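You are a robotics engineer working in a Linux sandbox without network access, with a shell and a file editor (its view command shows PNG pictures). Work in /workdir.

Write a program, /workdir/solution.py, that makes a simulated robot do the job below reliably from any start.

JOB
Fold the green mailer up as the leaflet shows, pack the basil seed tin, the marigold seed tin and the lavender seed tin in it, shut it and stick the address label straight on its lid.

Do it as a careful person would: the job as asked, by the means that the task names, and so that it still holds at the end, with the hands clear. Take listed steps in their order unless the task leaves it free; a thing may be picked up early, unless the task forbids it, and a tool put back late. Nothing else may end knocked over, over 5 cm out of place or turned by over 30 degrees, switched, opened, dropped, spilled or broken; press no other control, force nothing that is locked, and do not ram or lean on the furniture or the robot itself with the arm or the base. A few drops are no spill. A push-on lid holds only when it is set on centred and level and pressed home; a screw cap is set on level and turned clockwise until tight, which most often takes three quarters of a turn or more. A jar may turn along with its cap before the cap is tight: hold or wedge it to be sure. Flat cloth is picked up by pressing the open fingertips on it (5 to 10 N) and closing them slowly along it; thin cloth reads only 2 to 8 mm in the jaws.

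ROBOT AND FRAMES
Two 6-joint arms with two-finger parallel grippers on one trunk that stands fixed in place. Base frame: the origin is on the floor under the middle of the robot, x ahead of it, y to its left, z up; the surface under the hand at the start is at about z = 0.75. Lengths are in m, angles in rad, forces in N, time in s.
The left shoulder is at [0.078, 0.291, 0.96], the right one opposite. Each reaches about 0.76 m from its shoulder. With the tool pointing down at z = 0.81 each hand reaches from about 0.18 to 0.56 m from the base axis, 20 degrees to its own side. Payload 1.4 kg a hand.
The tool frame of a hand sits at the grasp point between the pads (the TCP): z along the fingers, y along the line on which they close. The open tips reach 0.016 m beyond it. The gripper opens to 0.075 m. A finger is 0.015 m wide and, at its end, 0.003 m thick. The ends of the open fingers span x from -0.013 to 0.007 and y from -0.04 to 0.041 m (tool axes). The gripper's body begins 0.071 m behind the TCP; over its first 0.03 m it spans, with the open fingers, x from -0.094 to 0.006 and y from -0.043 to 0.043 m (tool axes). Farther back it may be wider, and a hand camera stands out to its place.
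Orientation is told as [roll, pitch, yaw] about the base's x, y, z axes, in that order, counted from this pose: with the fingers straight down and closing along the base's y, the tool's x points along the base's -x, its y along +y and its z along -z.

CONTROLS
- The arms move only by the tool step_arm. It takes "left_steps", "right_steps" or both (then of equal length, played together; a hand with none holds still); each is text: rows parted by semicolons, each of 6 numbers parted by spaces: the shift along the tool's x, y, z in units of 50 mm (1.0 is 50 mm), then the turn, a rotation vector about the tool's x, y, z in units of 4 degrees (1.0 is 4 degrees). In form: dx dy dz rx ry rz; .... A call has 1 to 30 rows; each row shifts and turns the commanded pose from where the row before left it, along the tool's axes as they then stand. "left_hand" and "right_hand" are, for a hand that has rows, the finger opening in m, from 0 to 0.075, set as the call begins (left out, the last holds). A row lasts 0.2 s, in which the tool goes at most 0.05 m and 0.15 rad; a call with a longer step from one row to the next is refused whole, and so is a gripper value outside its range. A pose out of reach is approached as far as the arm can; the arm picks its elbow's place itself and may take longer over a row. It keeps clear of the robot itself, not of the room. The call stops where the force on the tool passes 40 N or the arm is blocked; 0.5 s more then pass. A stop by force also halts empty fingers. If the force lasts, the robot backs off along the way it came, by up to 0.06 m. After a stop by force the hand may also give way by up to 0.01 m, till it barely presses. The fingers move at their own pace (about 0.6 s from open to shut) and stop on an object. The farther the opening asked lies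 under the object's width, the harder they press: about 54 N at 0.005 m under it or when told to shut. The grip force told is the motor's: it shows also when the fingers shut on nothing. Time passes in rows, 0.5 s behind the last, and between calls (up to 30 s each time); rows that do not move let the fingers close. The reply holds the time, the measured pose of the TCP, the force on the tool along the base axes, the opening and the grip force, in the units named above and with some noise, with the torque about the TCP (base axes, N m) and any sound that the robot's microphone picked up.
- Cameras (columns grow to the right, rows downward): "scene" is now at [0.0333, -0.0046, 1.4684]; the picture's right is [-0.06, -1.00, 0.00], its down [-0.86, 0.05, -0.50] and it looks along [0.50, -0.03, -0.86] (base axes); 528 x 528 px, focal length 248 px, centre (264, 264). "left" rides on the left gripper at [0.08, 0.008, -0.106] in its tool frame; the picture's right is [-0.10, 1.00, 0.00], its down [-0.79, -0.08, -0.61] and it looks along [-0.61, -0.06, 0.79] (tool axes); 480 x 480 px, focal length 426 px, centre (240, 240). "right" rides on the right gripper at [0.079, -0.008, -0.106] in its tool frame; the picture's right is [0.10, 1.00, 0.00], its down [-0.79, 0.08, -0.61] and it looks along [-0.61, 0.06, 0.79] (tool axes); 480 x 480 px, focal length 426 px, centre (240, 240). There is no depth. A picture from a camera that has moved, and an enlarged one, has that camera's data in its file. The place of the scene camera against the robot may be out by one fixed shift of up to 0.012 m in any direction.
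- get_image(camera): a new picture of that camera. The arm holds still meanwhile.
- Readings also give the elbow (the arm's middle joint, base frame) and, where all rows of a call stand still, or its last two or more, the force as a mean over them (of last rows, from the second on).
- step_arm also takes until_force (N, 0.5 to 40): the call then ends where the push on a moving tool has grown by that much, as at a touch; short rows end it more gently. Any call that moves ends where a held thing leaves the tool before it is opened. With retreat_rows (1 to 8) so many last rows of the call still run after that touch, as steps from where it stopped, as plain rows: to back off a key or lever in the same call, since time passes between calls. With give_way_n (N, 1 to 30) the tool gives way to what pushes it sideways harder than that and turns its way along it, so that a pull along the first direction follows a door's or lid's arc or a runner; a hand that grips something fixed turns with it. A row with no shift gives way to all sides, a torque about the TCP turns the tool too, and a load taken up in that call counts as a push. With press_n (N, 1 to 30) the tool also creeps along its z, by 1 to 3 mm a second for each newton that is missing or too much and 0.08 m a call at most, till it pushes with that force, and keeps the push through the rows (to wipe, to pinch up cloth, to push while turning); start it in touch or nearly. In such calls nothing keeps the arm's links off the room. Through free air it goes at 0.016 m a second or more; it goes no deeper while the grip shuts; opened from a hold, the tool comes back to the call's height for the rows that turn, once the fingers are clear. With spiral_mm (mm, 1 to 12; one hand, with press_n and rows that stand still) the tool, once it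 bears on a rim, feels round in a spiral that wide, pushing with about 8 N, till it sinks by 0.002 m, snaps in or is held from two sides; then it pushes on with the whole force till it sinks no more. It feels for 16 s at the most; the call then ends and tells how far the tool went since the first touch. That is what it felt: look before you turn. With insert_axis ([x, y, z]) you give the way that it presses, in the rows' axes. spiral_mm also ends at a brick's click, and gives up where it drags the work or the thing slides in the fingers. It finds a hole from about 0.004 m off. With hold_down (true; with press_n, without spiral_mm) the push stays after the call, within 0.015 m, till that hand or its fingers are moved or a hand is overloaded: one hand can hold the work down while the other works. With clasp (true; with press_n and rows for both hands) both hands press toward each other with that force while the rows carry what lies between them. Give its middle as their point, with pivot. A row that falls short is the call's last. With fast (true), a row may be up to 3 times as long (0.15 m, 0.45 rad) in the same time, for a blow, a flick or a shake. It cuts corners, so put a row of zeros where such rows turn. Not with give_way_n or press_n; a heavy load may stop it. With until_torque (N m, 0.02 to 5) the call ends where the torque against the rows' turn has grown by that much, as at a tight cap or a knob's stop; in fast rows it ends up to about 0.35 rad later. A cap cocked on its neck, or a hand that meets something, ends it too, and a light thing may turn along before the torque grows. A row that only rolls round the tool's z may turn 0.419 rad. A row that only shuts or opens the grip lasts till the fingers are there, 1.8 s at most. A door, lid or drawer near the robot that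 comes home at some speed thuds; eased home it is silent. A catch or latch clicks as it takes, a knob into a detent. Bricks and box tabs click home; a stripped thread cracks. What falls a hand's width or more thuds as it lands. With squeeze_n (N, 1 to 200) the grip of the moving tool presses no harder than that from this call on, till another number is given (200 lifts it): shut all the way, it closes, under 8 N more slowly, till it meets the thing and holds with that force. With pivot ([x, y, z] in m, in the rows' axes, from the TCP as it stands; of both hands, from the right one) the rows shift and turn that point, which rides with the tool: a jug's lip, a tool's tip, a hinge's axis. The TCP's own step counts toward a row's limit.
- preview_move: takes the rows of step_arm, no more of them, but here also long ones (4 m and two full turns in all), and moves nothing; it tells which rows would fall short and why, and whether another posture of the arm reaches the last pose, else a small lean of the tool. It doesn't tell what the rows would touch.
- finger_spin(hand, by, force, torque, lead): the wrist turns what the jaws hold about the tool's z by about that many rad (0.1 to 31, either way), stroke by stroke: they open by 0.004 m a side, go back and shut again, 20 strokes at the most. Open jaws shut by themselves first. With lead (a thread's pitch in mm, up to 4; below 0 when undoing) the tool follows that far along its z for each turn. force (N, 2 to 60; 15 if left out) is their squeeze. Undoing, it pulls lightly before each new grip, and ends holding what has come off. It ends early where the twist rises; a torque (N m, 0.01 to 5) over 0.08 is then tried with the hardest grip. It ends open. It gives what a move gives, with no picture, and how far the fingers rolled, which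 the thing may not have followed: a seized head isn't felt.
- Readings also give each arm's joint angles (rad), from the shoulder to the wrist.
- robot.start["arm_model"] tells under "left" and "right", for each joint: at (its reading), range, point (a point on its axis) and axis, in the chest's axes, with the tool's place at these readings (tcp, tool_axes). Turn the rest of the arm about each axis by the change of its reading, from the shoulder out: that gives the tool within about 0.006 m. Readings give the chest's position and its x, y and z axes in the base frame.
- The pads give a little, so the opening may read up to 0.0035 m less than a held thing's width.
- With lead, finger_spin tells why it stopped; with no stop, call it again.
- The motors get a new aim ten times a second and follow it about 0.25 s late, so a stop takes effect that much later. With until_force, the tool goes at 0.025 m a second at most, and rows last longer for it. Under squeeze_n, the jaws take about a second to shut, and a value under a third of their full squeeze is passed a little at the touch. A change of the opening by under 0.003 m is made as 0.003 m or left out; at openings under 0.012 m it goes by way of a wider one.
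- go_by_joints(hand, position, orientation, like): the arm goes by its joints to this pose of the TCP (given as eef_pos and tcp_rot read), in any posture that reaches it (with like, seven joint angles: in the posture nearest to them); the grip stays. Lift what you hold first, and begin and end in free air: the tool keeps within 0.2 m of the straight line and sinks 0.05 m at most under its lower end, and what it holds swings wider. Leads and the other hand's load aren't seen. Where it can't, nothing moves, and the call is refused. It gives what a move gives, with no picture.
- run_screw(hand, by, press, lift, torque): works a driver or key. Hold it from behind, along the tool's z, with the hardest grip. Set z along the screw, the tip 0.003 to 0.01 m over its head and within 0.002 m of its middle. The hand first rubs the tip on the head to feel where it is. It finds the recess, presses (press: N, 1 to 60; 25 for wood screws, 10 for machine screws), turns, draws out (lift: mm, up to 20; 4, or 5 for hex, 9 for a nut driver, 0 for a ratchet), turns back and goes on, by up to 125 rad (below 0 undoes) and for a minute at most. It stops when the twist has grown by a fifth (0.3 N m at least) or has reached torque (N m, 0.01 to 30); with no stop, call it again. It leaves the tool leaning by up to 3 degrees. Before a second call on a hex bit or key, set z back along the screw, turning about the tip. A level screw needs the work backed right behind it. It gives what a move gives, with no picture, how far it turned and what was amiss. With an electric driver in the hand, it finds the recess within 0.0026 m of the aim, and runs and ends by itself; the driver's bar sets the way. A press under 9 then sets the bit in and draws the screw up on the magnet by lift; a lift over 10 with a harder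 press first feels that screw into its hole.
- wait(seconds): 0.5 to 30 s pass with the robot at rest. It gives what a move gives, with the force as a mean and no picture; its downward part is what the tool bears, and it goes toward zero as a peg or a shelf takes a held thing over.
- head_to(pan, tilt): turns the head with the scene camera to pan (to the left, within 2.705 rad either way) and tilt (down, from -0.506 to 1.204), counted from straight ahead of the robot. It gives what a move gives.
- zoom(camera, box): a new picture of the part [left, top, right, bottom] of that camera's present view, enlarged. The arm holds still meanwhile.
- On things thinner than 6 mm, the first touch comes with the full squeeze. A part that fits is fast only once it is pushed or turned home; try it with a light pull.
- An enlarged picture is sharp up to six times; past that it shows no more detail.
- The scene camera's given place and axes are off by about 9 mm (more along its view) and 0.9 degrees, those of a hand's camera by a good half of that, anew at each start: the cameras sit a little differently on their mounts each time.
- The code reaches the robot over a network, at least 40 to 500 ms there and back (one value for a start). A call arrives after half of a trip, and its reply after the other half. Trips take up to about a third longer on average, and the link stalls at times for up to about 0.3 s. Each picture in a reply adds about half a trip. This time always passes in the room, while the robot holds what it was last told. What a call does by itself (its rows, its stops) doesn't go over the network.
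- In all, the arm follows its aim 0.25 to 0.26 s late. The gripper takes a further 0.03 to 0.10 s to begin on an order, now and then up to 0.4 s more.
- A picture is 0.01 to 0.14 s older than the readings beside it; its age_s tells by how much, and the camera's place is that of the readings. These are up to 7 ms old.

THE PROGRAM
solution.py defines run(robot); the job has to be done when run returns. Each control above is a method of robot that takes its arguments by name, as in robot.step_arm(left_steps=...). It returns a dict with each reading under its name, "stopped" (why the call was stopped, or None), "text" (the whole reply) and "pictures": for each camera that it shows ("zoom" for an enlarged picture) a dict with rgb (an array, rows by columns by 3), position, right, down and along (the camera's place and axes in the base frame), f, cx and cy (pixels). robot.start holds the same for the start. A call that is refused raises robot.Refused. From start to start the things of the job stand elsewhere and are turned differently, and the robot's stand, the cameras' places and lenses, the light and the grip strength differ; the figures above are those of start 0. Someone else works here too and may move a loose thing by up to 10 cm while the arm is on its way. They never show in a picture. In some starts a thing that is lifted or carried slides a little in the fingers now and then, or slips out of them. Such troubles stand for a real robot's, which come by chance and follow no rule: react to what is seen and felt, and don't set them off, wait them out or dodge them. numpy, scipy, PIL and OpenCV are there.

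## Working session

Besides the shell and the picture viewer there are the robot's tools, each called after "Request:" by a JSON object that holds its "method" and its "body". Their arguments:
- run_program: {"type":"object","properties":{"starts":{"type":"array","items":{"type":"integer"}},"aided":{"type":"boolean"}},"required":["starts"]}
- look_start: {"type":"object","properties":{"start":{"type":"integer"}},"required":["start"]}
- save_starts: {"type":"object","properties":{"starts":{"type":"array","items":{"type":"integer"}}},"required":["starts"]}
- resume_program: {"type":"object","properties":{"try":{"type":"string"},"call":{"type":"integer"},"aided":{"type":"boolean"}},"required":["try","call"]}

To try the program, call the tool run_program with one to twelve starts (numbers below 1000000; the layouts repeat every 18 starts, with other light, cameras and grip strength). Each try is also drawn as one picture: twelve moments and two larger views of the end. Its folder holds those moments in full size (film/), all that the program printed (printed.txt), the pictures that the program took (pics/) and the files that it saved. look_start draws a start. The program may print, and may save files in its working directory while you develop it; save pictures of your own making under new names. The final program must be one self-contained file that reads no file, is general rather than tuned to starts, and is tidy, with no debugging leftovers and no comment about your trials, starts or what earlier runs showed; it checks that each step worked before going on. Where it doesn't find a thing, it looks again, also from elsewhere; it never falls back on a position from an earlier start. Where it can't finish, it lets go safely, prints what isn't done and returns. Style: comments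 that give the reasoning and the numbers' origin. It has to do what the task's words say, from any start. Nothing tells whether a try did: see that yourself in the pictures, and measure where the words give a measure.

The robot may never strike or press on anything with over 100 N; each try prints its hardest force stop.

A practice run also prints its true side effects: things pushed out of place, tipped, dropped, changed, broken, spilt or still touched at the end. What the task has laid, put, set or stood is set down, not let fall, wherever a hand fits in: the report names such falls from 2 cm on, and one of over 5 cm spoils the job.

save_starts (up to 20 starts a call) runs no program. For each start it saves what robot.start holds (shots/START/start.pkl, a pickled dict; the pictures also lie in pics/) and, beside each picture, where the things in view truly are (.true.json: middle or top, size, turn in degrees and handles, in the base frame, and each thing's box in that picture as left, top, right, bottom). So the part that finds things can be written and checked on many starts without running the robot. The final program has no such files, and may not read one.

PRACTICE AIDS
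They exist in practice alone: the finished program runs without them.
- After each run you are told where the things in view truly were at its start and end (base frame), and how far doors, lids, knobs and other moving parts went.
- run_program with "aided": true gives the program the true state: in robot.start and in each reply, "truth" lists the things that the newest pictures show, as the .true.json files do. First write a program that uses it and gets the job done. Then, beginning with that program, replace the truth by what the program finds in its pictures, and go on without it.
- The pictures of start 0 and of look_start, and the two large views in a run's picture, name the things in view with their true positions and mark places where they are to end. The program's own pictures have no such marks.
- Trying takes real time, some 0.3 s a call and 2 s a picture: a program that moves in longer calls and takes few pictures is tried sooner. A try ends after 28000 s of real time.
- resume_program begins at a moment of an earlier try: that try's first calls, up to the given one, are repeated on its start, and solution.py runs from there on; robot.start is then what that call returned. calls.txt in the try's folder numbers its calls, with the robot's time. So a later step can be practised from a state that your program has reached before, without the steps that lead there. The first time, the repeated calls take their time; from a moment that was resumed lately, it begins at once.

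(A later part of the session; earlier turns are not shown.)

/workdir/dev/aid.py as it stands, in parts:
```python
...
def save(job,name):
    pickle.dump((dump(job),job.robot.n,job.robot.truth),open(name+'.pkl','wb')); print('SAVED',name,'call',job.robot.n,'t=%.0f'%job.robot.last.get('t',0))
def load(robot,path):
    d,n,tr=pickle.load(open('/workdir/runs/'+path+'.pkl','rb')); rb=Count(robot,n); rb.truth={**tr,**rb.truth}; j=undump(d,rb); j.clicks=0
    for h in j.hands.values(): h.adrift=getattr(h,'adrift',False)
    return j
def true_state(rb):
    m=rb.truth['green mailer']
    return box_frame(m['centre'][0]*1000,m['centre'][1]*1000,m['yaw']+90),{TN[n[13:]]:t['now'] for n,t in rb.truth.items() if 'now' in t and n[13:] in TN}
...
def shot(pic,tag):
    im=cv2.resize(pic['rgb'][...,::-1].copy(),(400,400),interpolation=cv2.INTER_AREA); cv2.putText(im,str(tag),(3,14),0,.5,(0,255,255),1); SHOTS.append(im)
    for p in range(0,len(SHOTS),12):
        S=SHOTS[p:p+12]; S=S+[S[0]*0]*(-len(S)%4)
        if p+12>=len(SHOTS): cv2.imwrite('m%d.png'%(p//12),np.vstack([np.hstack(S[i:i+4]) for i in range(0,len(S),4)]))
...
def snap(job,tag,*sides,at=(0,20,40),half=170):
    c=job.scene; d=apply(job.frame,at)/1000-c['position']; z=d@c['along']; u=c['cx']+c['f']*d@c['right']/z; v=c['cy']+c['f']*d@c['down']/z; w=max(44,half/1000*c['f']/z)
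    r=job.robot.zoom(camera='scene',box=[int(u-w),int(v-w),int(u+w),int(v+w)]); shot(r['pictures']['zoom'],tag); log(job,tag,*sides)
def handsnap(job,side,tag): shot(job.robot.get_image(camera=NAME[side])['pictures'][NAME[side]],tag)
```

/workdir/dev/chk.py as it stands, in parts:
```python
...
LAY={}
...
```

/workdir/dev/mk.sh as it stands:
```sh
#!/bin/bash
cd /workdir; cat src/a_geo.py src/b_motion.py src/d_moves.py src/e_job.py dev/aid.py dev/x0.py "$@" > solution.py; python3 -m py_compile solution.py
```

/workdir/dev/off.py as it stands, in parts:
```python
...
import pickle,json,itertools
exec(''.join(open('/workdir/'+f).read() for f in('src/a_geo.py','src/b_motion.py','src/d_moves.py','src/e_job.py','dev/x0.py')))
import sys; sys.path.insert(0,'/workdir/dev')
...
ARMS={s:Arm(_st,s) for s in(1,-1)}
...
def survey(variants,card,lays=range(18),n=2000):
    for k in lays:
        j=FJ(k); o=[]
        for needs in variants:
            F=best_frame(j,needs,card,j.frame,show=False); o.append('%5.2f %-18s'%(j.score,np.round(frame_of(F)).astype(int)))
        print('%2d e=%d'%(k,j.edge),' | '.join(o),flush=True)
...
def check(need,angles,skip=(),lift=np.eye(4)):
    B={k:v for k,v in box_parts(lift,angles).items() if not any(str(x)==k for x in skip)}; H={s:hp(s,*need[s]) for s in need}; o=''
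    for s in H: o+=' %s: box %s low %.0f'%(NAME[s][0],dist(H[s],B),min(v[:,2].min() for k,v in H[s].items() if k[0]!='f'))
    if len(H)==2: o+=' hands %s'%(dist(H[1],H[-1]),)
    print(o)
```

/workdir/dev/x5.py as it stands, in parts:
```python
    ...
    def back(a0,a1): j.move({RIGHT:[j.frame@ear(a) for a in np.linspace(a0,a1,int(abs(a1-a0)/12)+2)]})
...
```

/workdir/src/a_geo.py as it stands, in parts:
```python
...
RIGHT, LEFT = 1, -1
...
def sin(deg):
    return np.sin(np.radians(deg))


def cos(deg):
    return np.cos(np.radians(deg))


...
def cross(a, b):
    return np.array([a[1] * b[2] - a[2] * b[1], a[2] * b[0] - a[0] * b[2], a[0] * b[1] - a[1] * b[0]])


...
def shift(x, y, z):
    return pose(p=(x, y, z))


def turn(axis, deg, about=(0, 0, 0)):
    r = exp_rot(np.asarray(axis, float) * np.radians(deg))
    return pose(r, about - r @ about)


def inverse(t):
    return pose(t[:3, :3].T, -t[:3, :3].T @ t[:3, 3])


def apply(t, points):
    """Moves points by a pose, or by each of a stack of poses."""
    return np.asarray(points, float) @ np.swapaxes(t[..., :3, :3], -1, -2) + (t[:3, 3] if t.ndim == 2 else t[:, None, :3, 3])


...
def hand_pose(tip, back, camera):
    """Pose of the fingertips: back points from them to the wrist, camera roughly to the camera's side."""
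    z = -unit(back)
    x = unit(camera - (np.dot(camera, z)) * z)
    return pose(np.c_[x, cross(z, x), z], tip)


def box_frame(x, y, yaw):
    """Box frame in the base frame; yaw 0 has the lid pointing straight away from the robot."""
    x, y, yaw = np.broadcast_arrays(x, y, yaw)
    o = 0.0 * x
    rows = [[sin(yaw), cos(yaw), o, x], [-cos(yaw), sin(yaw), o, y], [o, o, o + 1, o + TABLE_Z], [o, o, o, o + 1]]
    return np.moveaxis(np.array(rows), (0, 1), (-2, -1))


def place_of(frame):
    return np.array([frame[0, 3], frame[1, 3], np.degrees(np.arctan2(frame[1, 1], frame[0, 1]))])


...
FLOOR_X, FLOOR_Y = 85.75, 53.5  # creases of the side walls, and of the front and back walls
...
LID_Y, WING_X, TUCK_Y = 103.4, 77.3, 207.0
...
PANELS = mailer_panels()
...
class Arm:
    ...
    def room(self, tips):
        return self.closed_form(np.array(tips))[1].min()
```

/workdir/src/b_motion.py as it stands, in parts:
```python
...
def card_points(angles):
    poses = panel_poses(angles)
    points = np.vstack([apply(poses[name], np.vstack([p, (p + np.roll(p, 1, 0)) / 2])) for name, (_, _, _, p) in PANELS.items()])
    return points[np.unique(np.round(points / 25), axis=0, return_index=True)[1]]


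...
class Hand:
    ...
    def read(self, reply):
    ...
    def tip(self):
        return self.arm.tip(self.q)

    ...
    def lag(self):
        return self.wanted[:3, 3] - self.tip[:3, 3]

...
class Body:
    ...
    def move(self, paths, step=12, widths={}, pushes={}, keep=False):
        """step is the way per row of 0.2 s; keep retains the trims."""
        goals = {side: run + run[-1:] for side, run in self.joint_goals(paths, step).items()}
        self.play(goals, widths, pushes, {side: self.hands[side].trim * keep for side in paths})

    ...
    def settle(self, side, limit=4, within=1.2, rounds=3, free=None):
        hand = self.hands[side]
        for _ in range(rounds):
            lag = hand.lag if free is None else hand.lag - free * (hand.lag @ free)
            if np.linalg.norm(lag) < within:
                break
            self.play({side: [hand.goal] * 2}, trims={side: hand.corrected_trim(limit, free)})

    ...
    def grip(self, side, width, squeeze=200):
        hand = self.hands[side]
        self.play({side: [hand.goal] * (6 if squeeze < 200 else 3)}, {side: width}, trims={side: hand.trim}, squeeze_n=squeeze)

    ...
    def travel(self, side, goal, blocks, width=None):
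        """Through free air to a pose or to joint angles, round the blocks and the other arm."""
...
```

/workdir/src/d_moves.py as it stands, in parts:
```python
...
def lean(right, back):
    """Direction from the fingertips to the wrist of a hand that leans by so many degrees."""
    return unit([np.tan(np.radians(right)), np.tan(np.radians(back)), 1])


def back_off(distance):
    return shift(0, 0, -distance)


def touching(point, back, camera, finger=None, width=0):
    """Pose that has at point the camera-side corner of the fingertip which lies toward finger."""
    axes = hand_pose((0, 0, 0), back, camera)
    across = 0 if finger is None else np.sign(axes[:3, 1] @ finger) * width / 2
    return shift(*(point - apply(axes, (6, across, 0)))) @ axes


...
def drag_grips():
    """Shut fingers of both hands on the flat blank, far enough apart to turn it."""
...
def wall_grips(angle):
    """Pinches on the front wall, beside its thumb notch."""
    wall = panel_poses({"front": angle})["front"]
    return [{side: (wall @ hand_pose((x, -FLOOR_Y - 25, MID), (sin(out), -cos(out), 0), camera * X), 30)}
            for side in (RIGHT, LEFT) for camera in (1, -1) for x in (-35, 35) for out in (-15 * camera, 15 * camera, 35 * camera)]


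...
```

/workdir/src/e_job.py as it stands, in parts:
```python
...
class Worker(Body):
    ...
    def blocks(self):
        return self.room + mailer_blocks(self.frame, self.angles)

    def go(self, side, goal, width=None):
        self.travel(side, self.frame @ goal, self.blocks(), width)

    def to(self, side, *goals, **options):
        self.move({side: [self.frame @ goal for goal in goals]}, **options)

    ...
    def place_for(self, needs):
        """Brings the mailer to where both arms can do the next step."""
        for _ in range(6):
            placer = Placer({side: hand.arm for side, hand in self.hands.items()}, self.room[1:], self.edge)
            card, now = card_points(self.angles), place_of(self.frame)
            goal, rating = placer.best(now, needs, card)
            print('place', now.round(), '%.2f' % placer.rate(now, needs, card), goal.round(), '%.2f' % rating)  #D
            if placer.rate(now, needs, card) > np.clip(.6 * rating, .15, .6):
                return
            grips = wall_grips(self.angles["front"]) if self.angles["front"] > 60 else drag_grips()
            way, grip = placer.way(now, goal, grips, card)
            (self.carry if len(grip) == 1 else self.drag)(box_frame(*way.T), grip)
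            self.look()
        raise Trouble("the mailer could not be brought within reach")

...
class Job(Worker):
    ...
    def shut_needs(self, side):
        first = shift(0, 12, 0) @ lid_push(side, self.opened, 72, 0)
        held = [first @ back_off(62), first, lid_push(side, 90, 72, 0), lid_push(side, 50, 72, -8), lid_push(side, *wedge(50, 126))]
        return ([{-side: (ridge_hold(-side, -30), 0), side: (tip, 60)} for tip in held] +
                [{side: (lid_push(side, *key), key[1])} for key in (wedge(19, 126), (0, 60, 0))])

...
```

View /workdir/runs/065_start3/m0.png

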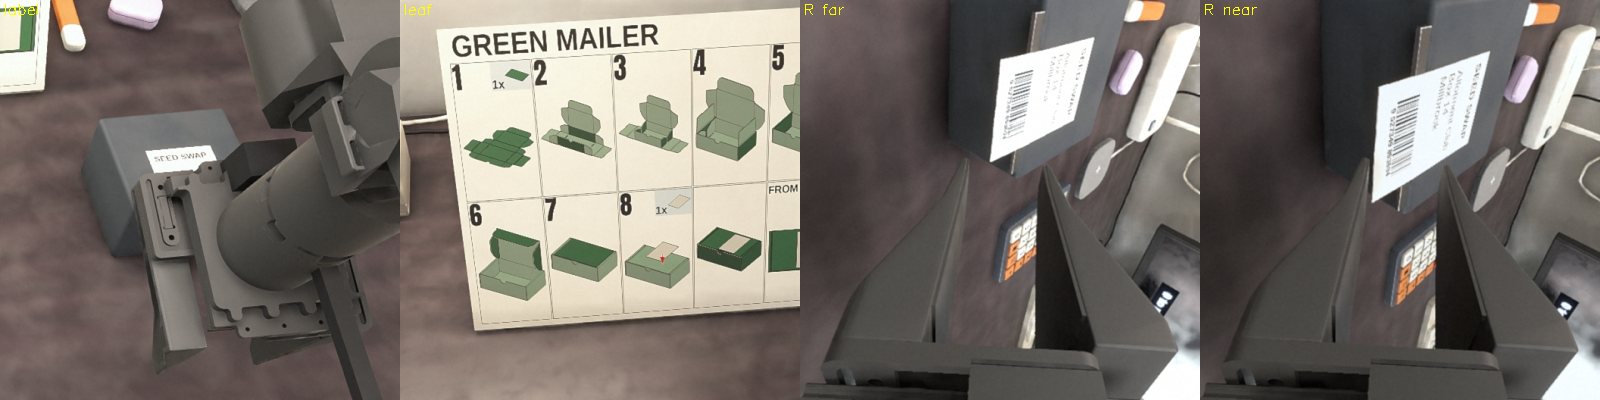

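```bash
cd /workdir && cat > dev/lab.py <<'E'
def zoom_at(j,p,half,name,cam='scene',c=None):
    c=c or j.scene; d=np.array(p)/1000-c['position']; z=d@c['along']; u=c['cx']+c['f']*d@c['right']/z; v=c['cy']+c['f']*d@c['down']/z; w=max(22,half/1000*c['f']/z)
    r=j.robot.zoom(camera=cam,box=[int(u-w),int(v-w),int(u+w),int(v+w)]); shot(r['pictures']['zoom'],name); return r['pictures']['zoom']
def label_pose(tip,pitch,az=0,cam=1):
    return hand_pose(tip,(-cos(pitch)*cos(az),-cos(pitch)*sin(az),sin(pitch)),cam*np.array([-sin(az),cos(az),0]))
def lablog(j,tag,s=RIGHT):
    handsnap(j,s,tag); h=j.hands[s]; t=j.robot.truth['address label']
    print(tag,'tip',h.tip[:3,3].round(),'lag',h.lag.round(),'F',h.force,'w',h.width,'| label',t['centre'],t['yaw'],t['tilt'],t['foot_top_z'],t['size'])
E
cat > dev/y1.py <<'E'
def run(robot):
    j=load(robot,'064_start3/s8')
    lab=np.array([524,-420,825.])
    zoom_at(j,(770,-190,830),85,'leaf')
    g=label_pose(lab+(-32,0,-3),40)
    j.travel(RIGHT,g@back_off(70),j.blocks(),30)
    j.move({RIGHT:g@back_off(30)}); j.settle(RIGHT)
    j.move({RIGHT:g},step=5,keep=True); j.settle(RIGHT)
    lablog(j,'at')
    j.grip(RIGHT,0); lablog(j,'pinched')
    save(j,'l1')
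    for k,(dx,dz) in enumerate(((-5,10),(-10,25),(-25,50),(-40,80),(-50,110))):
        j.move({RIGHT:shift(dx,0,dz)@g},step=5); lablog(j,'up%d'%k)
    zoom_at(j,lab+(0,0,60),120,'label')
    save(j,'l2')
E
dev/mk.sh dev/lab.py dev/y1.py
```

```text
(no output)
```

Request:
{"method": "resume_program", "body": {"try": "064_start3", "call": 859, "aided": true}}

```text
start 3: the program ran to its end; ended at 1581 s after 24 calls; force stops 0; side effects: sp label is still touched; picture: runs/066_start3/film.png
truly, at the start (base frame, m): green mailer middle [0.461, -0.066, 0.751], turned -93.0 degrees; basil seed tin middle [0.474, 0.274, 0.782], turned -87.0 degrees; green mailer inside top [0.465, -0.066, 0.752], turned -93.0 degrees; marigold seed tin middle [0.478, 0.198, 0.782], turned -87.0 degrees; lavender seed tin middle [0.55, 0.278, 0.782], turned -87.0 degrees; address label middle [0.524, -0.42, 0.825], turned -90.0 degrees; label feeder middle [0.56, -0.42, 0.787], turned -90.0 degrees; green mailer right inner wall middle [0.453, -0.231, 0.751], turned to 0.0 degrees (shut 90.0, open 0.0); green mailer right front ear middle [0.379, -0.168, 0.751], turned to -0.0 degrees (shut 90.0, open 0.0); green mailer right wall top middle [0.454, -0.204, 0.751], turned to 0.0 degrees (shut 90.0, open 0.0); seed tin tray middle [0.514, 0.238, 0.765], turned -87.0 degrees; green mailer right outer wall middle [0.455, -0.177, 0.751], turned to -0.0 degrees (shut 90.0, open 0.0); tomato seed tin middle [0.554, 0.202, 0.782], turned -87.0 degrees; green mailer right back ear middle [0.532, -0.176, 0.751], turned to 0.0 degrees (shut 90.0, open 0.0)
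truly, at the end (base frame, m): address label middle [0.462, -0.418, 0.905], turned -90.0 degrees; label feeder middle [0.559, -0.42, 0.787], turned -90.0 degrees; seed tin tray middle [0.514, 0.238, 0.765], turned -87.0 degrees; tomato seed tin middle [0.554, 0.202, 0.782], turned -87.0 degrees; calculator zero key middle [0.616, -0.644, 0.766], slid to -0.0 (shut 0.0, open 0.002); green mailer right wall top middle [0.314, -0.111, 0.801], turned to 88.4 degrees (shut 90.0, open 0.0); green mailer left wall top middle [0.427, 0.013, 0.801], turned to 95.5 degrees (shut 90.0, open 0.0); calculator one key middle [0.637, -0.644, 0.766], slid to -0.0 (shut 0.0, open 0.002); green mailer right outer wall middle [0.313, -0.113, 0.776], turned to 89.5 degrees (shut 90.0, open 0.0); green mailer front wall middle [0.331, -0.013, 0.776], turned to 89.4 degrees (shut 90.0, open 0.0); calculator four key middle [0.658, -0.644, 0.766], slid to -0.0 (shut 0.0, open 0.002); calculator two key middle [0.637, -0.668, 0.766], slid to -0.0 (shut 0.0, open 0.002); calculator seven key middle [0.679, -0.644, 0.766], slid to -0.0 (shut 0.0, open 0.002); calculator five key middle [0.658, -0.668, 0.766], slid to -0.0 (shut 0.0, open 0.002); green mailer lid middle [0.371, -0.049, 0.799], turned to 91.1 degrees (shut 90.0, open 0.0); calculator eight key middle [0.679, -0.668, 0.766], slid to -0.0 (shut 0.0, open 0.002)
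truly, parts that move: green mailer right inner wall turns from 90 (shut) to 0 (open) degrees: 0 at the start, 0 to 0 on the way, 0 at the end; green mailer right front ear turns from 90 (shut) to 0 (open) degrees: -0 at the start, -0 to 89.5 on the way, 89.5 at the end; green mailer right wall top turns from 90 (shut) to 0 (open) degrees: 0 at the start, 0 to 88.4 on the way, 88.4 at the end; green mailer right outer wall turns from 90 (shut) to 0 (open) degrees: -0 at the start, -0 to 89.5 on the way, 89.5 at the end; green mailer right back ear turns from 90 (shut) to 0 (open) degrees: 0 at the start, 0 to 0 on the way, 0 at the end; green mailer right lid wing turns from 90 (shut) to 0 (open) degrees: 88.8 at the start, 88.8 to 88.8 on the way, 88.8 at the end; green mailer lid turns from 90 (shut) to 0 (open) degrees: 91.1 at the start, 91.1 to 91.1 on the way, 91.1 at the end; green mailer back wall turns from 90 (shut) to 0 (open) degrees: 91.1 at the start, 91.1 to 91.1 on the way, 91.1 at the end
   SAYS 870 taken
at tip [ 489. -423.  821.] lag [3. 3. 1.] F [-1.7  0.9  0.2] w 29.5 | label [0.524, -0.42, 0.825] -90.0 0 [0.824, 0.826] [0.06, 0.095, 0.0]
   SAYS 872 taken
pinched tip [ 493. -421.  831.] lag [-1.  1. -9.] F [-2.9  0.1  2.8] w 0.4 | label [0.528, -0.421, 0.835] -90.0 0 [0.825, 0.845] [0.06, 0.095, 0.0]
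SAVED l1 call 872 t=1569
   SAYS 874 taken
up0 tip [ 485. -423.  833.] lag [ 2.  3. -1.] F [ 1.5 -0.9 -0.7] w 0.4 | label [0.521, -0.42, 0.835] -90.0 1 [0.825, 0.846] [0.06, 0.095, 0.0]
   SAYS 876 taken
up1 tip [ 479. -423.  846.] lag [3. 3. 1.] F [ 1.9 -1.1 -0.6] w 0.4 | label [0.514, -0.42, 0.841] -90.0 17 [0.825, 0.858] [0.06, 0.095, 0.0]
   SAYS 878 taken
up2 tip [ 465. -423.  872.] lag [ 2.  3. -0.] F [ 1.6 -1.  -1.2] w 0.4 | label [0.493, -0.42, 0.854] -90.0 38 [0.825, 0.883] [0.06, 0.095, 0.0]
   SAYS 880 taken
up3 tip [ 447. -420.  901.] lag [5. 0. 1.] F [-0.4  0.2 -0.7] w 0.4 | label [0.471, -0.418, 0.877] -90.0 47 [0.843, 0.911] [0.06, 0.095, 0.0]
   SAYS 882 taken
up4 tip [ 438. -420.  930.] lag [4. 0. 2.] F [ 0.3  0.1 -1.1] w 0.4 | label [0.462, -0.418, 0.905] -90.0 47 [0.871, 0.939] [0.06, 0.095, 0.0]
SAVED l2 call 883 t=1580
```

View /workdir/runs/066_start3/m0.png

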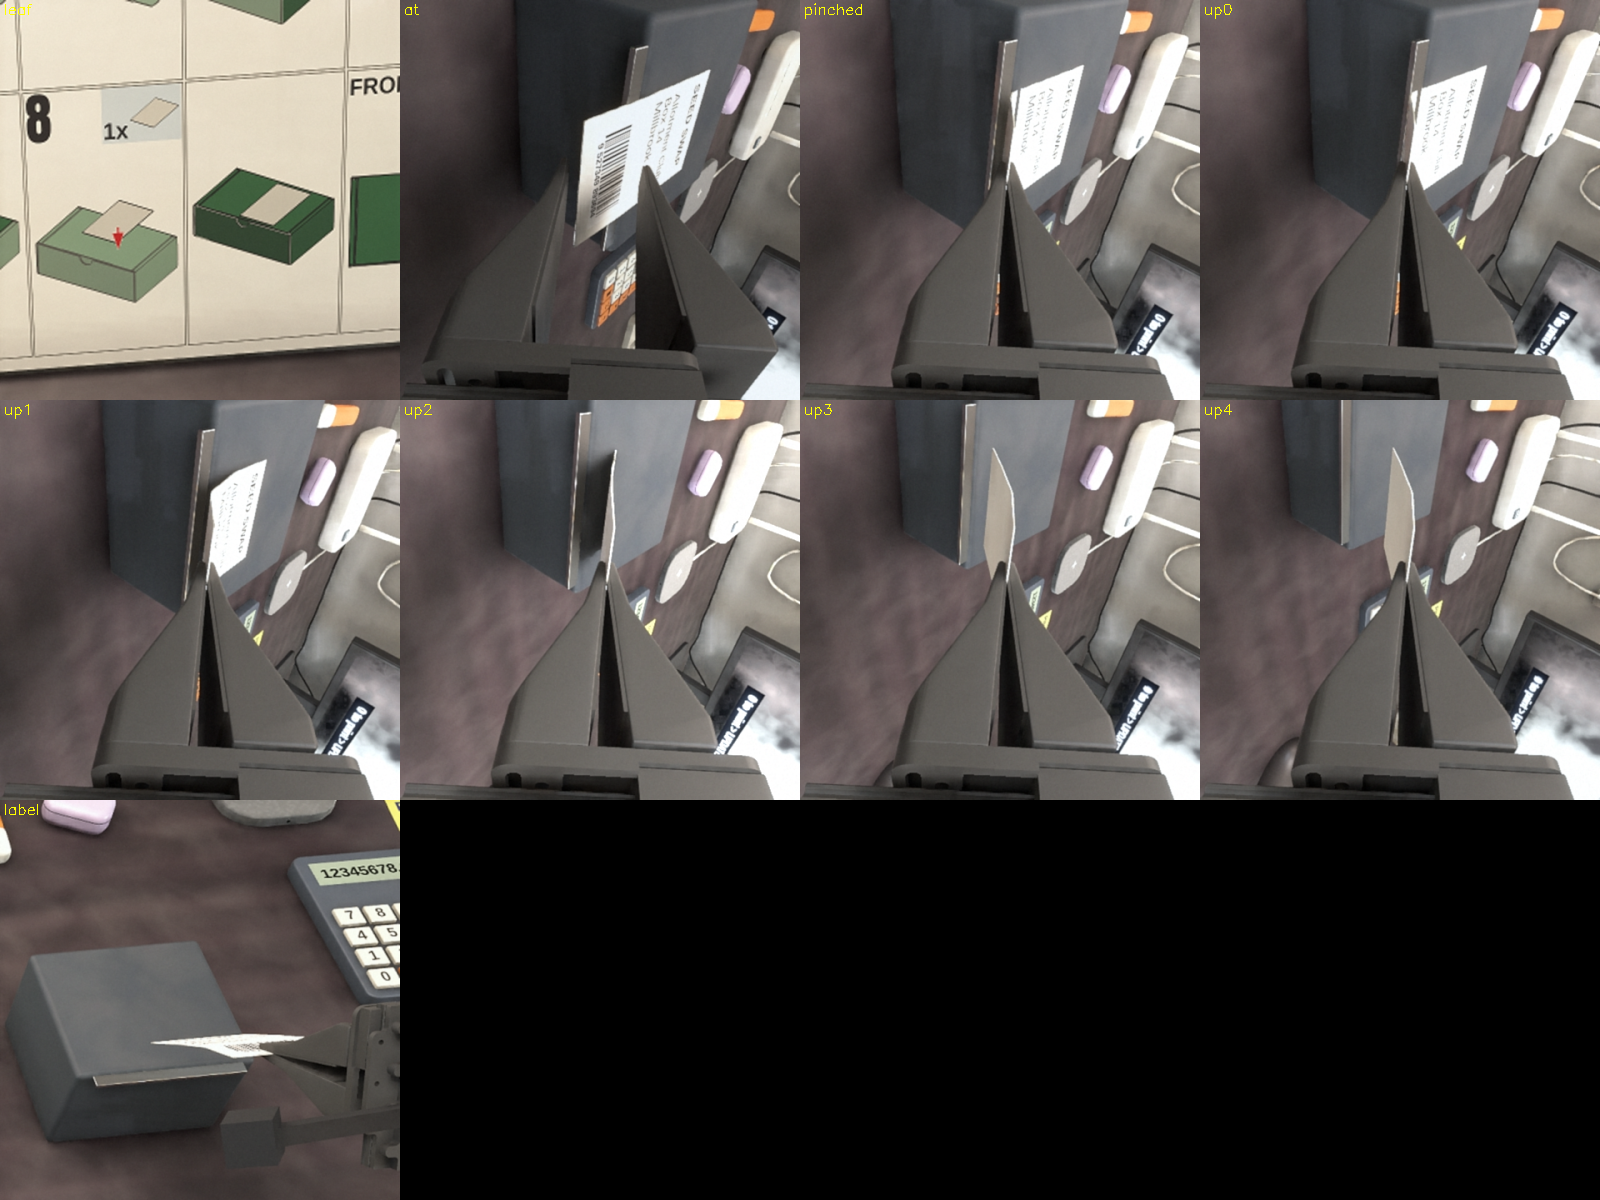

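```bash
cd /workdir && cat > dev/y1.py <<'E'
def run(robot):
    j=load(robot,'066_start3/l2')
    for y in (-250,-300): zoom_at(j,(765,y,830),70,'leaf')
    zoom_at(j,(790,-200,900),240,'leaf')
E
dev/mk.sh dev/lab.py dev/y1.py; python3 - <<'E'
import cv2,numpy as np
ims=[]
for s in range(18):
    im=cv2.imread(f'/workdir/shots/{s}/pics/000_scene.png'); ims.append(im[60:260,200:460])
cv2.imwrite('/workdir/view/a.png',np.vstack([np.hstack(ims[i:i+6]) for i in range(0,18,6)]))
E
```

```text
(no output)
```

Request:
{"method": "resume_program", "body": {"try": "066_start3", "call": 883, "aided": true}}

```text
start 3: the program ran to its end; ended at 1582 s after 3 calls; force stops 0; side effects: sp label is still touched; picture: runs/067_start3/film.png
truly, at the start (base frame, m): green mailer middle [0.461, -0.066, 0.751], turned -93.0 degrees; basil seed tin middle [0.474, 0.274, 0.782], turned -87.0 degrees; green mailer inside top [0.465, -0.066, 0.752], turned -93.0 degrees; marigold seed tin middle [0.478, 0.198, 0.782], turned -87.0 degrees; lavender seed tin middle [0.55, 0.278, 0.782], turned -87.0 degrees; address label middle [0.524, -0.42, 0.825], turned -90.0 degrees; label feeder middle [0.56, -0.42, 0.787], turned -90.0 degrees; green mailer right inner wall middle [0.453, -0.231, 0.751], turned to 0.0 degrees (shut 90.0, open 0.0); green mailer right front ear middle [0.379, -0.168, 0.751], turned to -0.0 degrees (shut 90.0, open 0.0); green mailer right wall top middle [0.454, -0.204, 0.751], turned to 0.0 degrees (shut 90.0, open 0.0); seed tin tray middle [0.514, 0.238, 0.765], turned -87.0 degrees; green mailer right outer wall middle [0.455, -0.177, 0.751], turned to -0.0 degrees (shut 90.0, open 0.0); tomato seed tin middle [0.554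, 0.202, 0.782], turned -87.0 degrees; green mailer right back ear middle [0.532, -0.176, 0.751], turned to 0.0 degrees (shut 90.0, open 0.0)
truly, at the end (base frame, m): address label middle [0.462, -0.418, 0.905], turned -90.0 degrees; label feeder middle [0.559, -0.42, 0.787], turned -90.0 degrees; seed tin tray middle [0.514, 0.238, 0.765], turned -87.0 degrees; tomato seed tin middle [0.554, 0.202, 0.782], turned -87.0 degrees; calculator zero key middle [0.616, -0.644, 0.766], slid to -0.0 (shut 0.0, open 0.002); green mailer right wall top middle [0.314, -0.111, 0.801], turned to 88.4 degrees (shut 90.0, open 0.0); green mailer left wall top middle [0.427, 0.013, 0.801], turned to 95.5 degrees (shut 90.0, open 0.0); green mailer right outer wall middle [0.313, -0.113, 0.776], turned to 89.5 degrees (shut 90.0, open 0.0); green mailer front wall middle [0.331, -0.013, 0.776], turned to 89.4 degrees (shut 90.0, open 0.0); green mailer lid middle [0.371, -0.049, 0.799], turned to 91.1 degrees (shut 90.0, open 0.0); calculator middle [0.675, -0.68, 0.757], turned -90.0 degrees; label roll middle [0.675, 0.4, 0.772], turned 180.0 degrees; earbud case middle [0.83, -0.48, 0.762], turned -120.0 degrees
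truly, parts that move: green mailer right inner wall turns from 90 (shut) to 0 (open) degrees: 0 at the start, 0 to 0 on the way, 0 at the end; green mailer right front ear turns from 90 (shut) to 0 (open) degrees: -0 at the start, -0 to -0 on the way, -0 at the end; green mailer right wall top turns from 90 (shut) to 0 (open) degrees: 0 at the start, 0 to 88.4 on the way, 88.4 at the end; green mailer right outer wall turns from 90 (shut) to 0 (open) degrees: -0 at the start, -0 to 89.5 on the way, 89.5 at the end; green mailer right back ear turns from 90 (shut) to 0 (open) degrees: 0 at the start, 0 to 0 on the way, 0 at the end; green mailer right lid wing turns from 90 (shut) to 0 (open) degrees: 88.8 at the start, 88.8 to 88.8 on the way, 88.8 at the end; green mailer lid turns from 90 (shut) to 0 (open) degrees: 91.1 at the start, 91.1 to 91.1 on the way, 91.1 at the end; green mailer back wall turns from 90 (shut) to 0 (open) degrees: 91.1 at the start, 91.1 to 91.1 on the way, 91.1 at the end
```

View /workdir/runs/067_start3/m0.png

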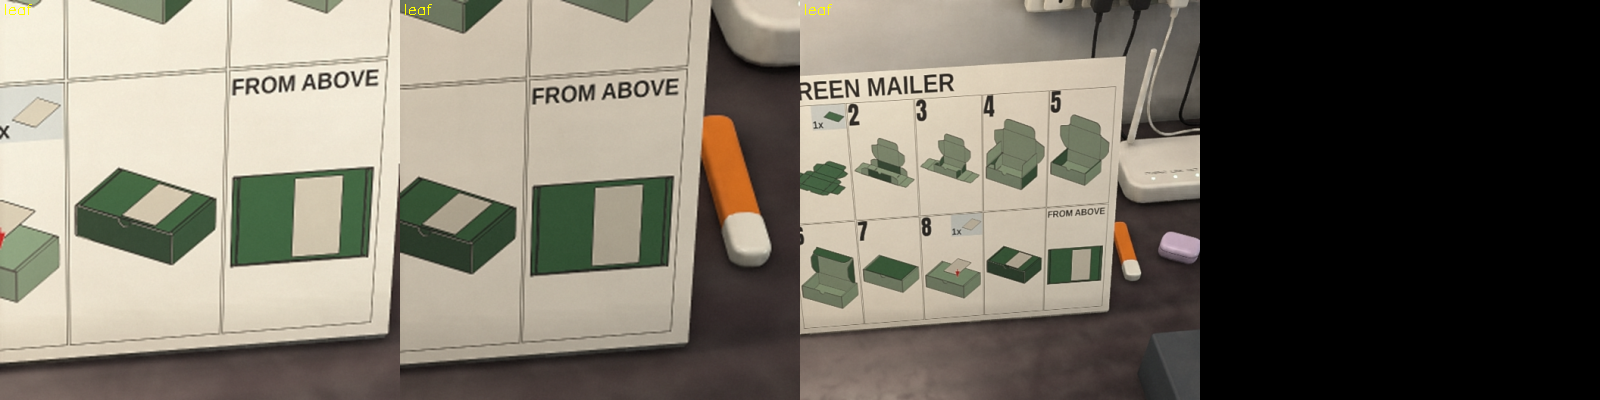

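View /workdir/view/a.png

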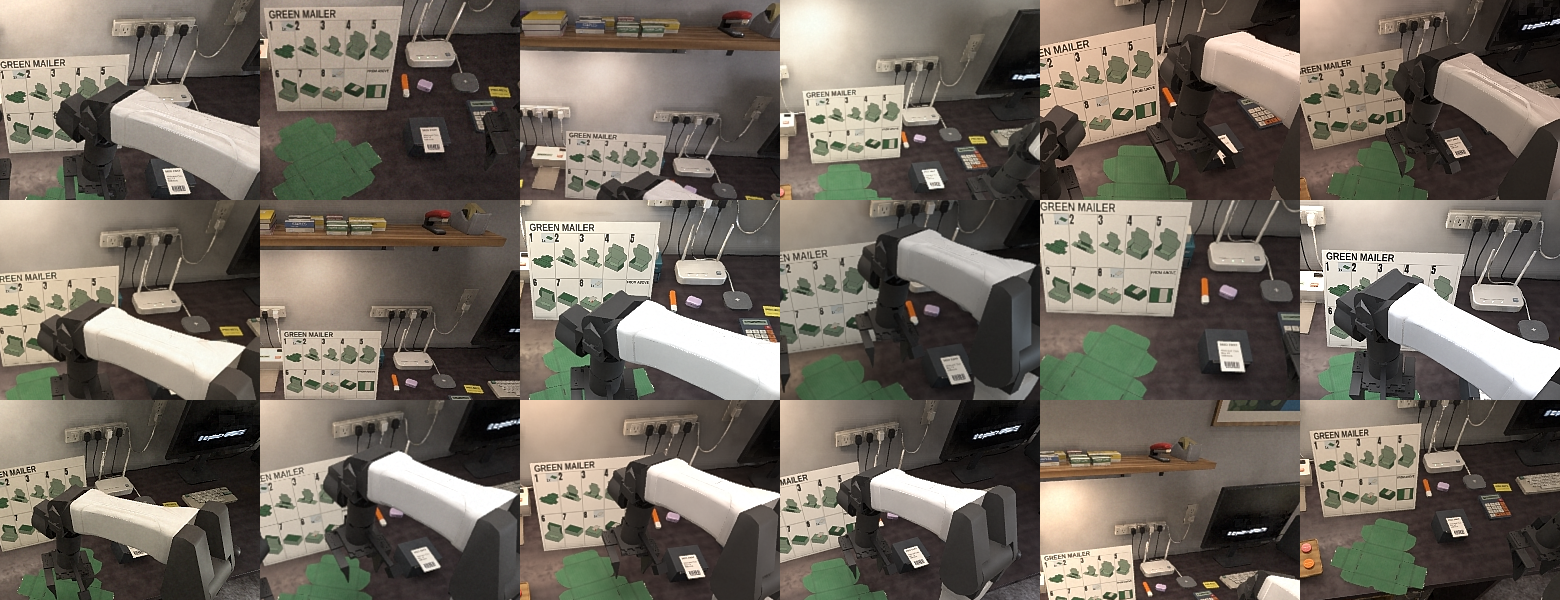

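```bash
cd /workdir && cat >> src/d_moves.py <<'E'


# The leaflet has the label 20 right of the lid's middle, its long side from front to back.
LABEL_HALF = np.array([30, 47.5, 0])
LABEL_AT = np.array([20, FLOOR_Y - (TUCK_Y - LID_Y) / 2, 51])


def label_pinch(tip, ahead, pitch, camera):
    """The jaws on the end of a label that runs toward ahead; camera is 1 to have the camera on the left."""
    return hand_pose(tip, Z * sin(pitch) - ahead * cos(pitch), camera * cross(Z, ahead))


def label_lay(slope, pitch, camera, free=80):
    """The label's far end is on the lid, and its free length rises to the jaws at this slope."""
    return label_pinch(LABEL_AT + (0, LABEL_HALF[1] - free * cos(slope), free * sin(slope)), Y, pitch, camera)


def lid_touch(side, x, y, out=25, back=0):
    return touching(LABEL_AT + (x, y, 0), lean(side * out, back), side * X)


def lid_grips():
    """Both tips of an open hand on the shut lid."""
    return [{side: (hand_pose((0, 0, 53), Z + np.tan(np.radians(tilt)) * np.array([cos(a), sin(a), 0]), (cos(a), sin(a), 0)), 72)}
            for side in (RIGHT, LEFT) for a in range(0, 360, 30) for tilt in (5, 22)]
E
cat > /tmp/t.py <<'E'
exec(open('/workdir/dev/off.py').read())
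ang={k:90 for k in PANELS}
card=card_points(ang)
def needs(p,cam,out=25,back=0):
    return [{RIGHT:(label_lay(p+5,p,cam),2)},{RIGHT:(label_lay(3,p,cam),2),LEFT:(lid_touch(LEFT,0,25,out,back),0)},{RIGHT:(label_lay(3,p,cam)@back_off(50),12)}]
J=Job.__new__(Job); J.angles={**ang,'lid':-45}
V=[needs(35,1),needs(35,-1),needs(45,1),needs(45,-1),needs(35,-1)+J.shut_needs(RIGHT),needs(45,-1)+J.shut_needs(RIGHT)]
survey(V,card,[9,4,0,3,8])
for n in (needs(35,1),needs(35,-1)): check(n[1],ang)
E
python3 /tmp/t.py
```

```text
 9 e=158  1.50 [ 370 -113   58]   |  1.21 [438   4  48]      |  1.50 [ 352 -109   56]   |  1.50 [426 -28  40]      |  0.37 [382  10 -24]      |  0.81 [374 -65 -24]     
 4 e=209  1.50 [ 385 -134   54]   |  0.92 [453 -76  42]      |  1.50 [ 355 -156   52]   |  1.01 [389 -81 -20]      |  0.62 [387 -76 -30]      |  0.67 [377 -97 -22]     
 0 e=260  1.50 [472 -12  26]      |  1.50 [486  63  -4]      |  1.50 [444 -49  24]      |  1.50 [416 -27 -16]      |  1.21 [428 -22 -22]      |  1.30 [410 -22 -18]     
 3 e=309  1.50 [455 -55  40]      |  1.50 [483  -6  30]      |  1.50 [449 -49  24]      |  1.50 [437 -27  -2]      |  1.04 [413 -43 -26]      |  1.15 [405 -60 -18]     
 8 e=359  1.50 [475  -6  26]      |  1.50 [491  25  20]      |  1.50 [469 -11  26]      |  1.50 [469  -1  16]      |  1.20 [433 -11 -24]      |  1.21 [413 -13 -18]     
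 r: box (0.2, 'f-0', 'lid') low 63 l: box (0.0, 'f-0', 'lid') low 118 hands (50, None, None)
 r: box (0.2, 'f+0', 'lid') low 63 l: box (0.0, 'f-0', 'lid') low 118 hands (50, None, None)
```

```bash
cd /workdir && python3 - <<'E'
import re
s=open('src/d_moves.py').read()
a=s.index('def label_pinch'); b=s.index('def lid_touch')
s=s[:a]+'''def label_pinch(tip, ahead, pitch, camera, swing):
    """The jaws on the end of a label that runs toward ahead. They slope by pitch and are swung in their
    own plane; camera is 1 to have the camera on the left."""
    return hand_pose(tip, Z * sin(pitch) - ahead * cos(pitch), camera * cross(Z, ahead)) @ turn(Y, swing)


def label_lay(slope, grip, free=80):
    """The label's far end is on the lid, and its free length rises to the jaws at this slope."""
    return label_pinch(LABEL_AT + (0, LABEL_HALF[1] - free * cos(slope), free * sin(slope)), Y, *grip)


'''+s[b:]
open('src/d_moves.py','w').write(s)
s=open('src/e_job.py').read()
s=s.replace('''            grips = wall_grips(self.angles["front"]) if self.angles["front"] > 60 else drag_grips()
            way, grip = placer.way(now, goal, grips, card)
            (self.carry if len(grip) == 1 else self.drag)(box_frame(*way.T), grip)''','''            if self.angles["lid"] > 70:
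                grips, move = lid_grips(), self.drag
            elif self.angles["front"] > 60:
                grips, move = wall_grips(self.angles["front"]), self.carry
            else:
                grips, move = drag_grips(), self.drag
            way, grip = placer.way(now, goal, grips, card)
            move(box_frame(*way.T), grip)''')
open('src/e_job.py','w').write(s)
E
cat > /tmp/t.py <<'E'
exec(open('/workdir/dev/off.py').read())
for k in range(18):
    lab=np.array([*LAY[k]['label'],825.]); o=[]
    for cam in(1,-1):
      for p in (25,35,45):
        r=[(min(ARMS[1].room([g,g@back_off(50),shift(-30,0,70)@g]) for g in [label_pinch(lab+(-32,0,0),X,p,cam,sw)]),sw) for sw in range(-30,31,10)]
        o.append('%5.2f/%3d (%5.2f)'%(*max(r),r[3][0]))
    print(k,lab[:2],*o)
E
python3 /tmp/t.py
```

```text
0 [ 475. -370.]  0.33/ 20 ( 0.15)  0.45/ 20 ( 0.27)  0.58/ 10 ( 0.45)  0.28/ 30 ( 0.01)  0.38/ 30 ( 0.14)  0.53/ 30 ( 0.34)
1 [ 474. -370.]  0.33/ 20 ( 0.15)  0.45/ 20 ( 0.27)  0.58/ 10 ( 0.45)  0.28/ 30 ( 0.01)  0.38/ 30 ( 0.14)  0.52/ 30 ( 0.34)
2 [ 474. -370.]  0.33/ 20 ( 0.15)  0.45/ 20 ( 0.27)  0.58/ 10 ( 0.45)  0.28/ 30 ( 0.01)  0.38/ 30 ( 0.14)  0.52/ 30 ( 0.34)
3 [ 524. -420.]  0.52/ 10 ( 0.43)  0.62/ 10 ( 0.55)  0.73/ 10 ( 0.73)  0.37/ 30 ( 0.25)  0.51/ 30 ( 0.31)  0.51/ 30 ( 0.29)
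4 [ 424. -520.]  0.35/  0 ( 0.35)  0.51/  0 ( 0.51)  0.68/  0 ( 0.68)  0.08/ 10 (-0.06)  0.11/ 30 (-0.13)  0.19/ 30 (-0.15)
5 [ 474. -520.]  0.46/  0 ( 0.46)  0.60/  0 ( 0.60)  0.74/  0 ( 0.74)  0.21/ 10 ( 0.08)  0.28/ 30 ( 0.00)  0.24/ 30 (-0.03)
6 [ 524. -320.]  0.49/ 20 ( 0.24)  0.60/ 20 ( 0.36)  0.68/ 20 ( 0.55)  0.40/ 20 ( 0.20)  0.52/ 20 ( 0.33)  0.68/ 20 ( 0.52)
7 [ 524. -370.]  0.45/ 10 ( 0.32)  0.57/ 10 ( 0.44)  0.74/ 10 ( 0.62)  0.46/ 30 ( 0.20)  0.57/ 30 ( 0.33)  0.62/ 30 ( 0.42)
8 [ 574. -320.]  0.58/ 20 ( 0.43)  0.65/ 10 ( 0.56)  0.71/ 20 ( 0.62)  0.59/ 20 ( 0.41)  0.64/ 20 ( 0.53)  0.67/ 20 ( 0.54)
9 [ 373. -427.]  0.21/ 10 ( 0.14)  0.39/ 10 ( 0.24)  0.53/ 10 ( 0.37) -0.22/  0 (-0.22) -0.06/  0 (-0.06)  0.07/ 30 ( 0.02)
10 [ 474. -320.]  0.32/ 20 ( 0.05)  0.44/ 20 ( 0.18)  0.60/ 20 ( 0.37)  0.33/ 30 ( 0.01)  0.42/ 30 ( 0.14)  0.51/ 30 ( 0.33)
11 [ 424. -320.]  0.19/ 20 (-0.13)  0.31/ 20 ( 0.01)  0.46/ 20 ( 0.21)  0.22/ 30 (-0.22)  0.35/ 30 (-0.04)  0.47/ 30 ( 0.17)
12 [ 524. -470.]  0.58/  0 ( 0.58)  0.70/  0 ( 0.70)  0.86/  0 ( 0.86)  0.30/ 10 ( 0.25)  0.40/ 30 ( 0.20)  0.39/ 30 ( 0.17)
13 [ 424. -520.]  0.35/  0 ( 0.35)  0.51/  0 ( 0.51)  0.68/  0 ( 0.68)  0.08/ 10 (-0.06)  0.11/ 30 (-0.13)  0.19/ 30 (-0.15)
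14 [ 424. -470.]  0.35/  0 ( 0.35)  0.46/  0 ( 0.46)  0.60/  0 ( 0.60)  0.03/  0 ( 0.03)  0.08/ 30 ( 0.02)  0.22/ 30 ( 0.00)
15 [ 424. -470.]  0.35/  0 ( 0.35)  0.46/  0 ( 0.46)  0.60/  0 ( 0.60)  0.03/  0 ( 0.03)  0.08/ 30 ( 0.02)  0.22/ 30 ( 0.00)
16 [ 513. -475.]  0.56/  0 ( 0.56)  0.68/  0 ( 0.68)  0.84/  0 ( 0.84)  0.27/ 10 ( 0.23)  0.39/ 30 ( 0.17)  0.37/ 30 ( 0.14)
17 [ 574. -470.]  0.73/  0 ( 0.73)  0.82/  0 ( 0.82)  0.89/  0 ( 0.89)  0.43/ 30 ( 0.30)  0.41/ 30 ( 0.25)  0.40/ 30 ( 0.22)
```

```bash
cd /workdir && cat >> dev/lab.py <<'E'
def labbox(j,tag,*sides):
    snap(j,tag,*sides,at=(0,0,60),half=110); t=j.robot.truth['address label']; F,_=true_state(j.robot)
    print('     label',(apply(inverse(F),np.array(t['centre'])*1000)).round(),'yaw',round(t['yaw']+90-place_of(F)[2]),'tilt',t['tilt'],t['foot_top_z'])
E
cat > dev/y1.py <<'E'
def run(robot):
    j=load(robot,'064_start3/s8'); G=(40,1,0)
    j.place_for([{RIGHT:(label_lay(45,G),2)},{RIGHT:(label_lay(3,G),2),LEFT:(lid_touch(LEFT,0,25),0)},{RIGHT:(label_lay(3,G)@back_off(50),12)}])
    save(j,'l0')
    lab=np.array([524,-420,825.])
    g=label_pinch(lab+(-32,0,2),X,*G)
    j.travel(RIGHT,g@back_off(60),j.blocks(),30)
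    j.move({RIGHT:g@back_off(15)}); j.settle(RIGHT)
    j.move({RIGHT:g},step=5,keep=True); j.settle(RIGHT)
    j.grip(RIGHT,0); lablog(j,'pinched')
    j.move({RIGHT:[shift(dx,0,dz)@g for dx,dz in((-4,20),(-22,50),(-35,110))]},step=8); lablog(j,'up')
    j.go(RIGHT,shift(0,0,50)@label_lay(47,G))
    j.to(RIGHT,shift(0,0,15)@label_lay(47,G)); j.settle(RIGHT)
    labbox(j,'hover',RIGHT); handsnap(j,RIGHT,'R')
    save(j,'l1')
    for sl in(47,35,22,10,3):
        j.to(RIGHT,label_lay(sl,G),step=5,keep=True); j.settle(RIGHT,2); labbox(j,'s%d'%sl,RIGHT)
    handsnap(j,RIGHT,'R')
    save(j,'l2')
E
dev/mk.sh dev/lab.py dev/y1.py
```

```text
(no output)
```

Request:
{"method": "resume_program", "body": {"try": "064_start3", "call": 859, "aided": true}}

```text
start 3: the program crashed; ended at 1614 s after 38 calls; force stops 0; side effects: none; picture: runs/068_start3/film.png
truly, at the start (base frame, m): green mailer middle [0.461, -0.066, 0.751], turned -93.0 degrees; basil seed tin middle [0.474, 0.274, 0.782], turned -87.0 degrees; green mailer inside top [0.465, -0.066, 0.752], turned -93.0 degrees; marigold seed tin middle [0.478, 0.198, 0.782], turned -87.0 degrees; lavender seed tin middle [0.55, 0.278, 0.782], turned -87.0 degrees; address label middle [0.524, -0.42, 0.825], turned -90.0 degrees; label feeder middle [0.56, -0.42, 0.787], turned -90.0 degrees; green mailer right inner wall middle [0.453, -0.231, 0.751], turned to 0.0 degrees (shut 90.0, open 0.0); green mailer right front ear middle [0.379, -0.168, 0.751], turned to -0.0 degrees (shut 90.0, open 0.0); green mailer right wall top middle [0.454, -0.204, 0.751], turned to 0.0 degrees (shut 90.0, open 0.0); seed tin tray middle [0.514, 0.238, 0.765], turned -87.0 degrees; green mailer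 right outer wall middle [0.455, -0.177, 0.751], turned to -0.0 degrees (shut 90.0, open 0.0); tomato seed tin middle [0.554, 0.202, 0.782], turned -87.0 degrees; green mailer right back ear middle [0.532, -0.176, 0.751], turned to 0.0 degrees (shut 90.0, open 0.0)
truly, at the end (base frame, m): green mailer middle [0.511, 0.09, 0.751], turned -95.0 degrees; green mailer inside top [0.515, 0.09, 0.752], turned -95.0 degrees; address label middle [0.524, -0.42, 0.825], turned -90.0 degrees; seed tin tray middle [0.515, 0.263, 0.765], turned -95.0 degrees; green mailer left wall top middle [0.519, 0.174, 0.801], turned to 95.4 degrees (shut 90.0, open 0.0); green mailer left lid wing middle [0.515, 0.168, 0.789], turned to 88.4 degrees (shut 90.0, open 0.0); green mailer tuck flap middle [0.459, 0.095, 0.792], turned to 96.1 degrees (shut 90.0, open 0.0); green mailer left outer wall middle [0.519, 0.176, 0.776], turned to 89.5 degrees (shut 90.0, open 0.0); green mailer left inner wall middle [0.518, 0.171, 0.776], turned to 84.5 degrees (shut 90.0, open 0.0); green mailer front wall middle [0.457, 0.096, 0.776], turned to 89.4 degrees (shut 90.0, open 0.0); tomato seed tin middle [0.549, 0.221, 0.782], turned -96.0 degrees; green mailer lid middle [0.511, 0.09, 0.807], turned to 82.2 degrees (shut 90.0, open 0.0); label feeder middle [0.56, -0.42, 0.787], turned -90.0 degrees; green mailer right front ear middle [0.472, 0.01, 0.775], turned to 89.7 degrees (shut 90.0, open 0.0); green mailer back wall middle [0.563, 0.085, 0.776], turned to 90.8 degrees (shut 90.0, open 0.0); green mailer right lid wing middle [0.5, 0.013, 0.789], turned to 88.5 degrees (shut 90.0, open 0.0)
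truly, parts that move: green mailer right inner wall turns from 90 (shut) to 0 (open) degrees: 0 at the start, 0 to 0 on the way, 0 at the end; green mailer right front ear turns from 90 (shut) to 0 (open) degrees: -0 at the start, -0 to 90 on the way, 89.7 at the end; green mailer right wall top turns from 90 (shut) to 0 (open) degrees: 0 at the start, 0 to 88.4 on the way, 88.4 at the end; green mailer right outer wall turns from 90 (shut) to 0 (open) degrees: -0 at the start, -0 to 90.5 on the way, 89.5 at the end; green mailer right back ear turns from 90 (shut) to 0 (open) degrees: 0 at the start, 0 to 0 on the way, 0 at the end; green mailer right lid wing turns from 90 (shut) to 0 (open) degrees: 88.8 at the start, 88.5 to 88.8 on the way, 88.5 at the end; green mailer lid turns from 90 (shut) to 0 (open) degrees: 91.1 at the start, 82.2 to 91.5 on the way, 82.2 at the end; green mailer back wall turns from 90 (shut) to 0 (open) degrees: 91.1 at the start, 90.8 to 91.1 on the way, 90.8 at the end
place [371. -49. -42.] -2.36 [455 -23  26] 1.50
slid R p=[ 3 -5 54] lag=[-3  5 -1] rot=1 F=[ 1 -5 11] w=71.3 | Ri=91 Rfe=90 Rt=88 Ro=90 Rbe=90 Lfe=90 Li=84 Lt=96 Lo=90 Lbe=90 front=89 back=91 Rw=89 lid=92 tuck=88 Lw=88 | box [-13 -87   1] yaw -42 tilt 0
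look | Ri=91 Rfe=90 Rt=88 Ro=90 Rbe=90 Lfe=90 Li=84 Lt=96 Lo=90 Lbe=90 front=89 back=91 Rw=89 lid=89 tuck=90 Lw=88 | box [-13 -87   1] yaw -42 tilt 0
place [371. -49. -42.] -2.36 [455 -23  26] 1.50
slid R p=[ 0 -2 32] lag=[ 0  2 21] rot=1 F=[-1  0  0] w=71.6 | lid=82 tuck=96 | box [-13 -87   1] yaw -42 tilt 0
look | Ri=91 Rfe=90 Rt=88 Ro=90 Rbe=90 Lfe=90 Li=84 Lt=95 Lo=90 Lbe=90 front=89 back=91 Rw=88 lid=82 tuck=96 Lw=88 | box [-77 100   1] yaw -5 tilt 0
place [511.  90.  -5.] -0.76 [495  19  28] 1.50
Traceback (most recent call last):
  File "solution.py", line 1431, in run
    j.place_for([{RIGHT:(label_lay(45,G),2)},{RIGHT:(label_lay(3,G),2),LEFT:(lid_touch(LEFT,0,25),0)},{RIGHT:(label_lay(3,G)@back_off(50),12)}])
    ~~~~~~~~~~~^^^^^^^^^^^^^^^^^^^^^^^^^^^^^^^^^^^^^^^^^^^^^^^^^^^^^^^^^^^^^^^^^^^^^^^^^^^^^^^^^^^^^^^^^^^^^^^^^^^^^^^^^^^^^^^^^^^^^^^^^^^^^^^^^
  File "solution.py", line 945, in place_for
    way, grip = placer.way(now, goal, grips, card)
                ~~~~~~~~~~^^^^^^^^^^^^^^^^^^^^^^^^
  File "solution.py", line 476, in way
    raise Trouble("the mailer can't be moved from where it lies")
<run_path>.Trouble: the mailer can't be moved from where it lies
```

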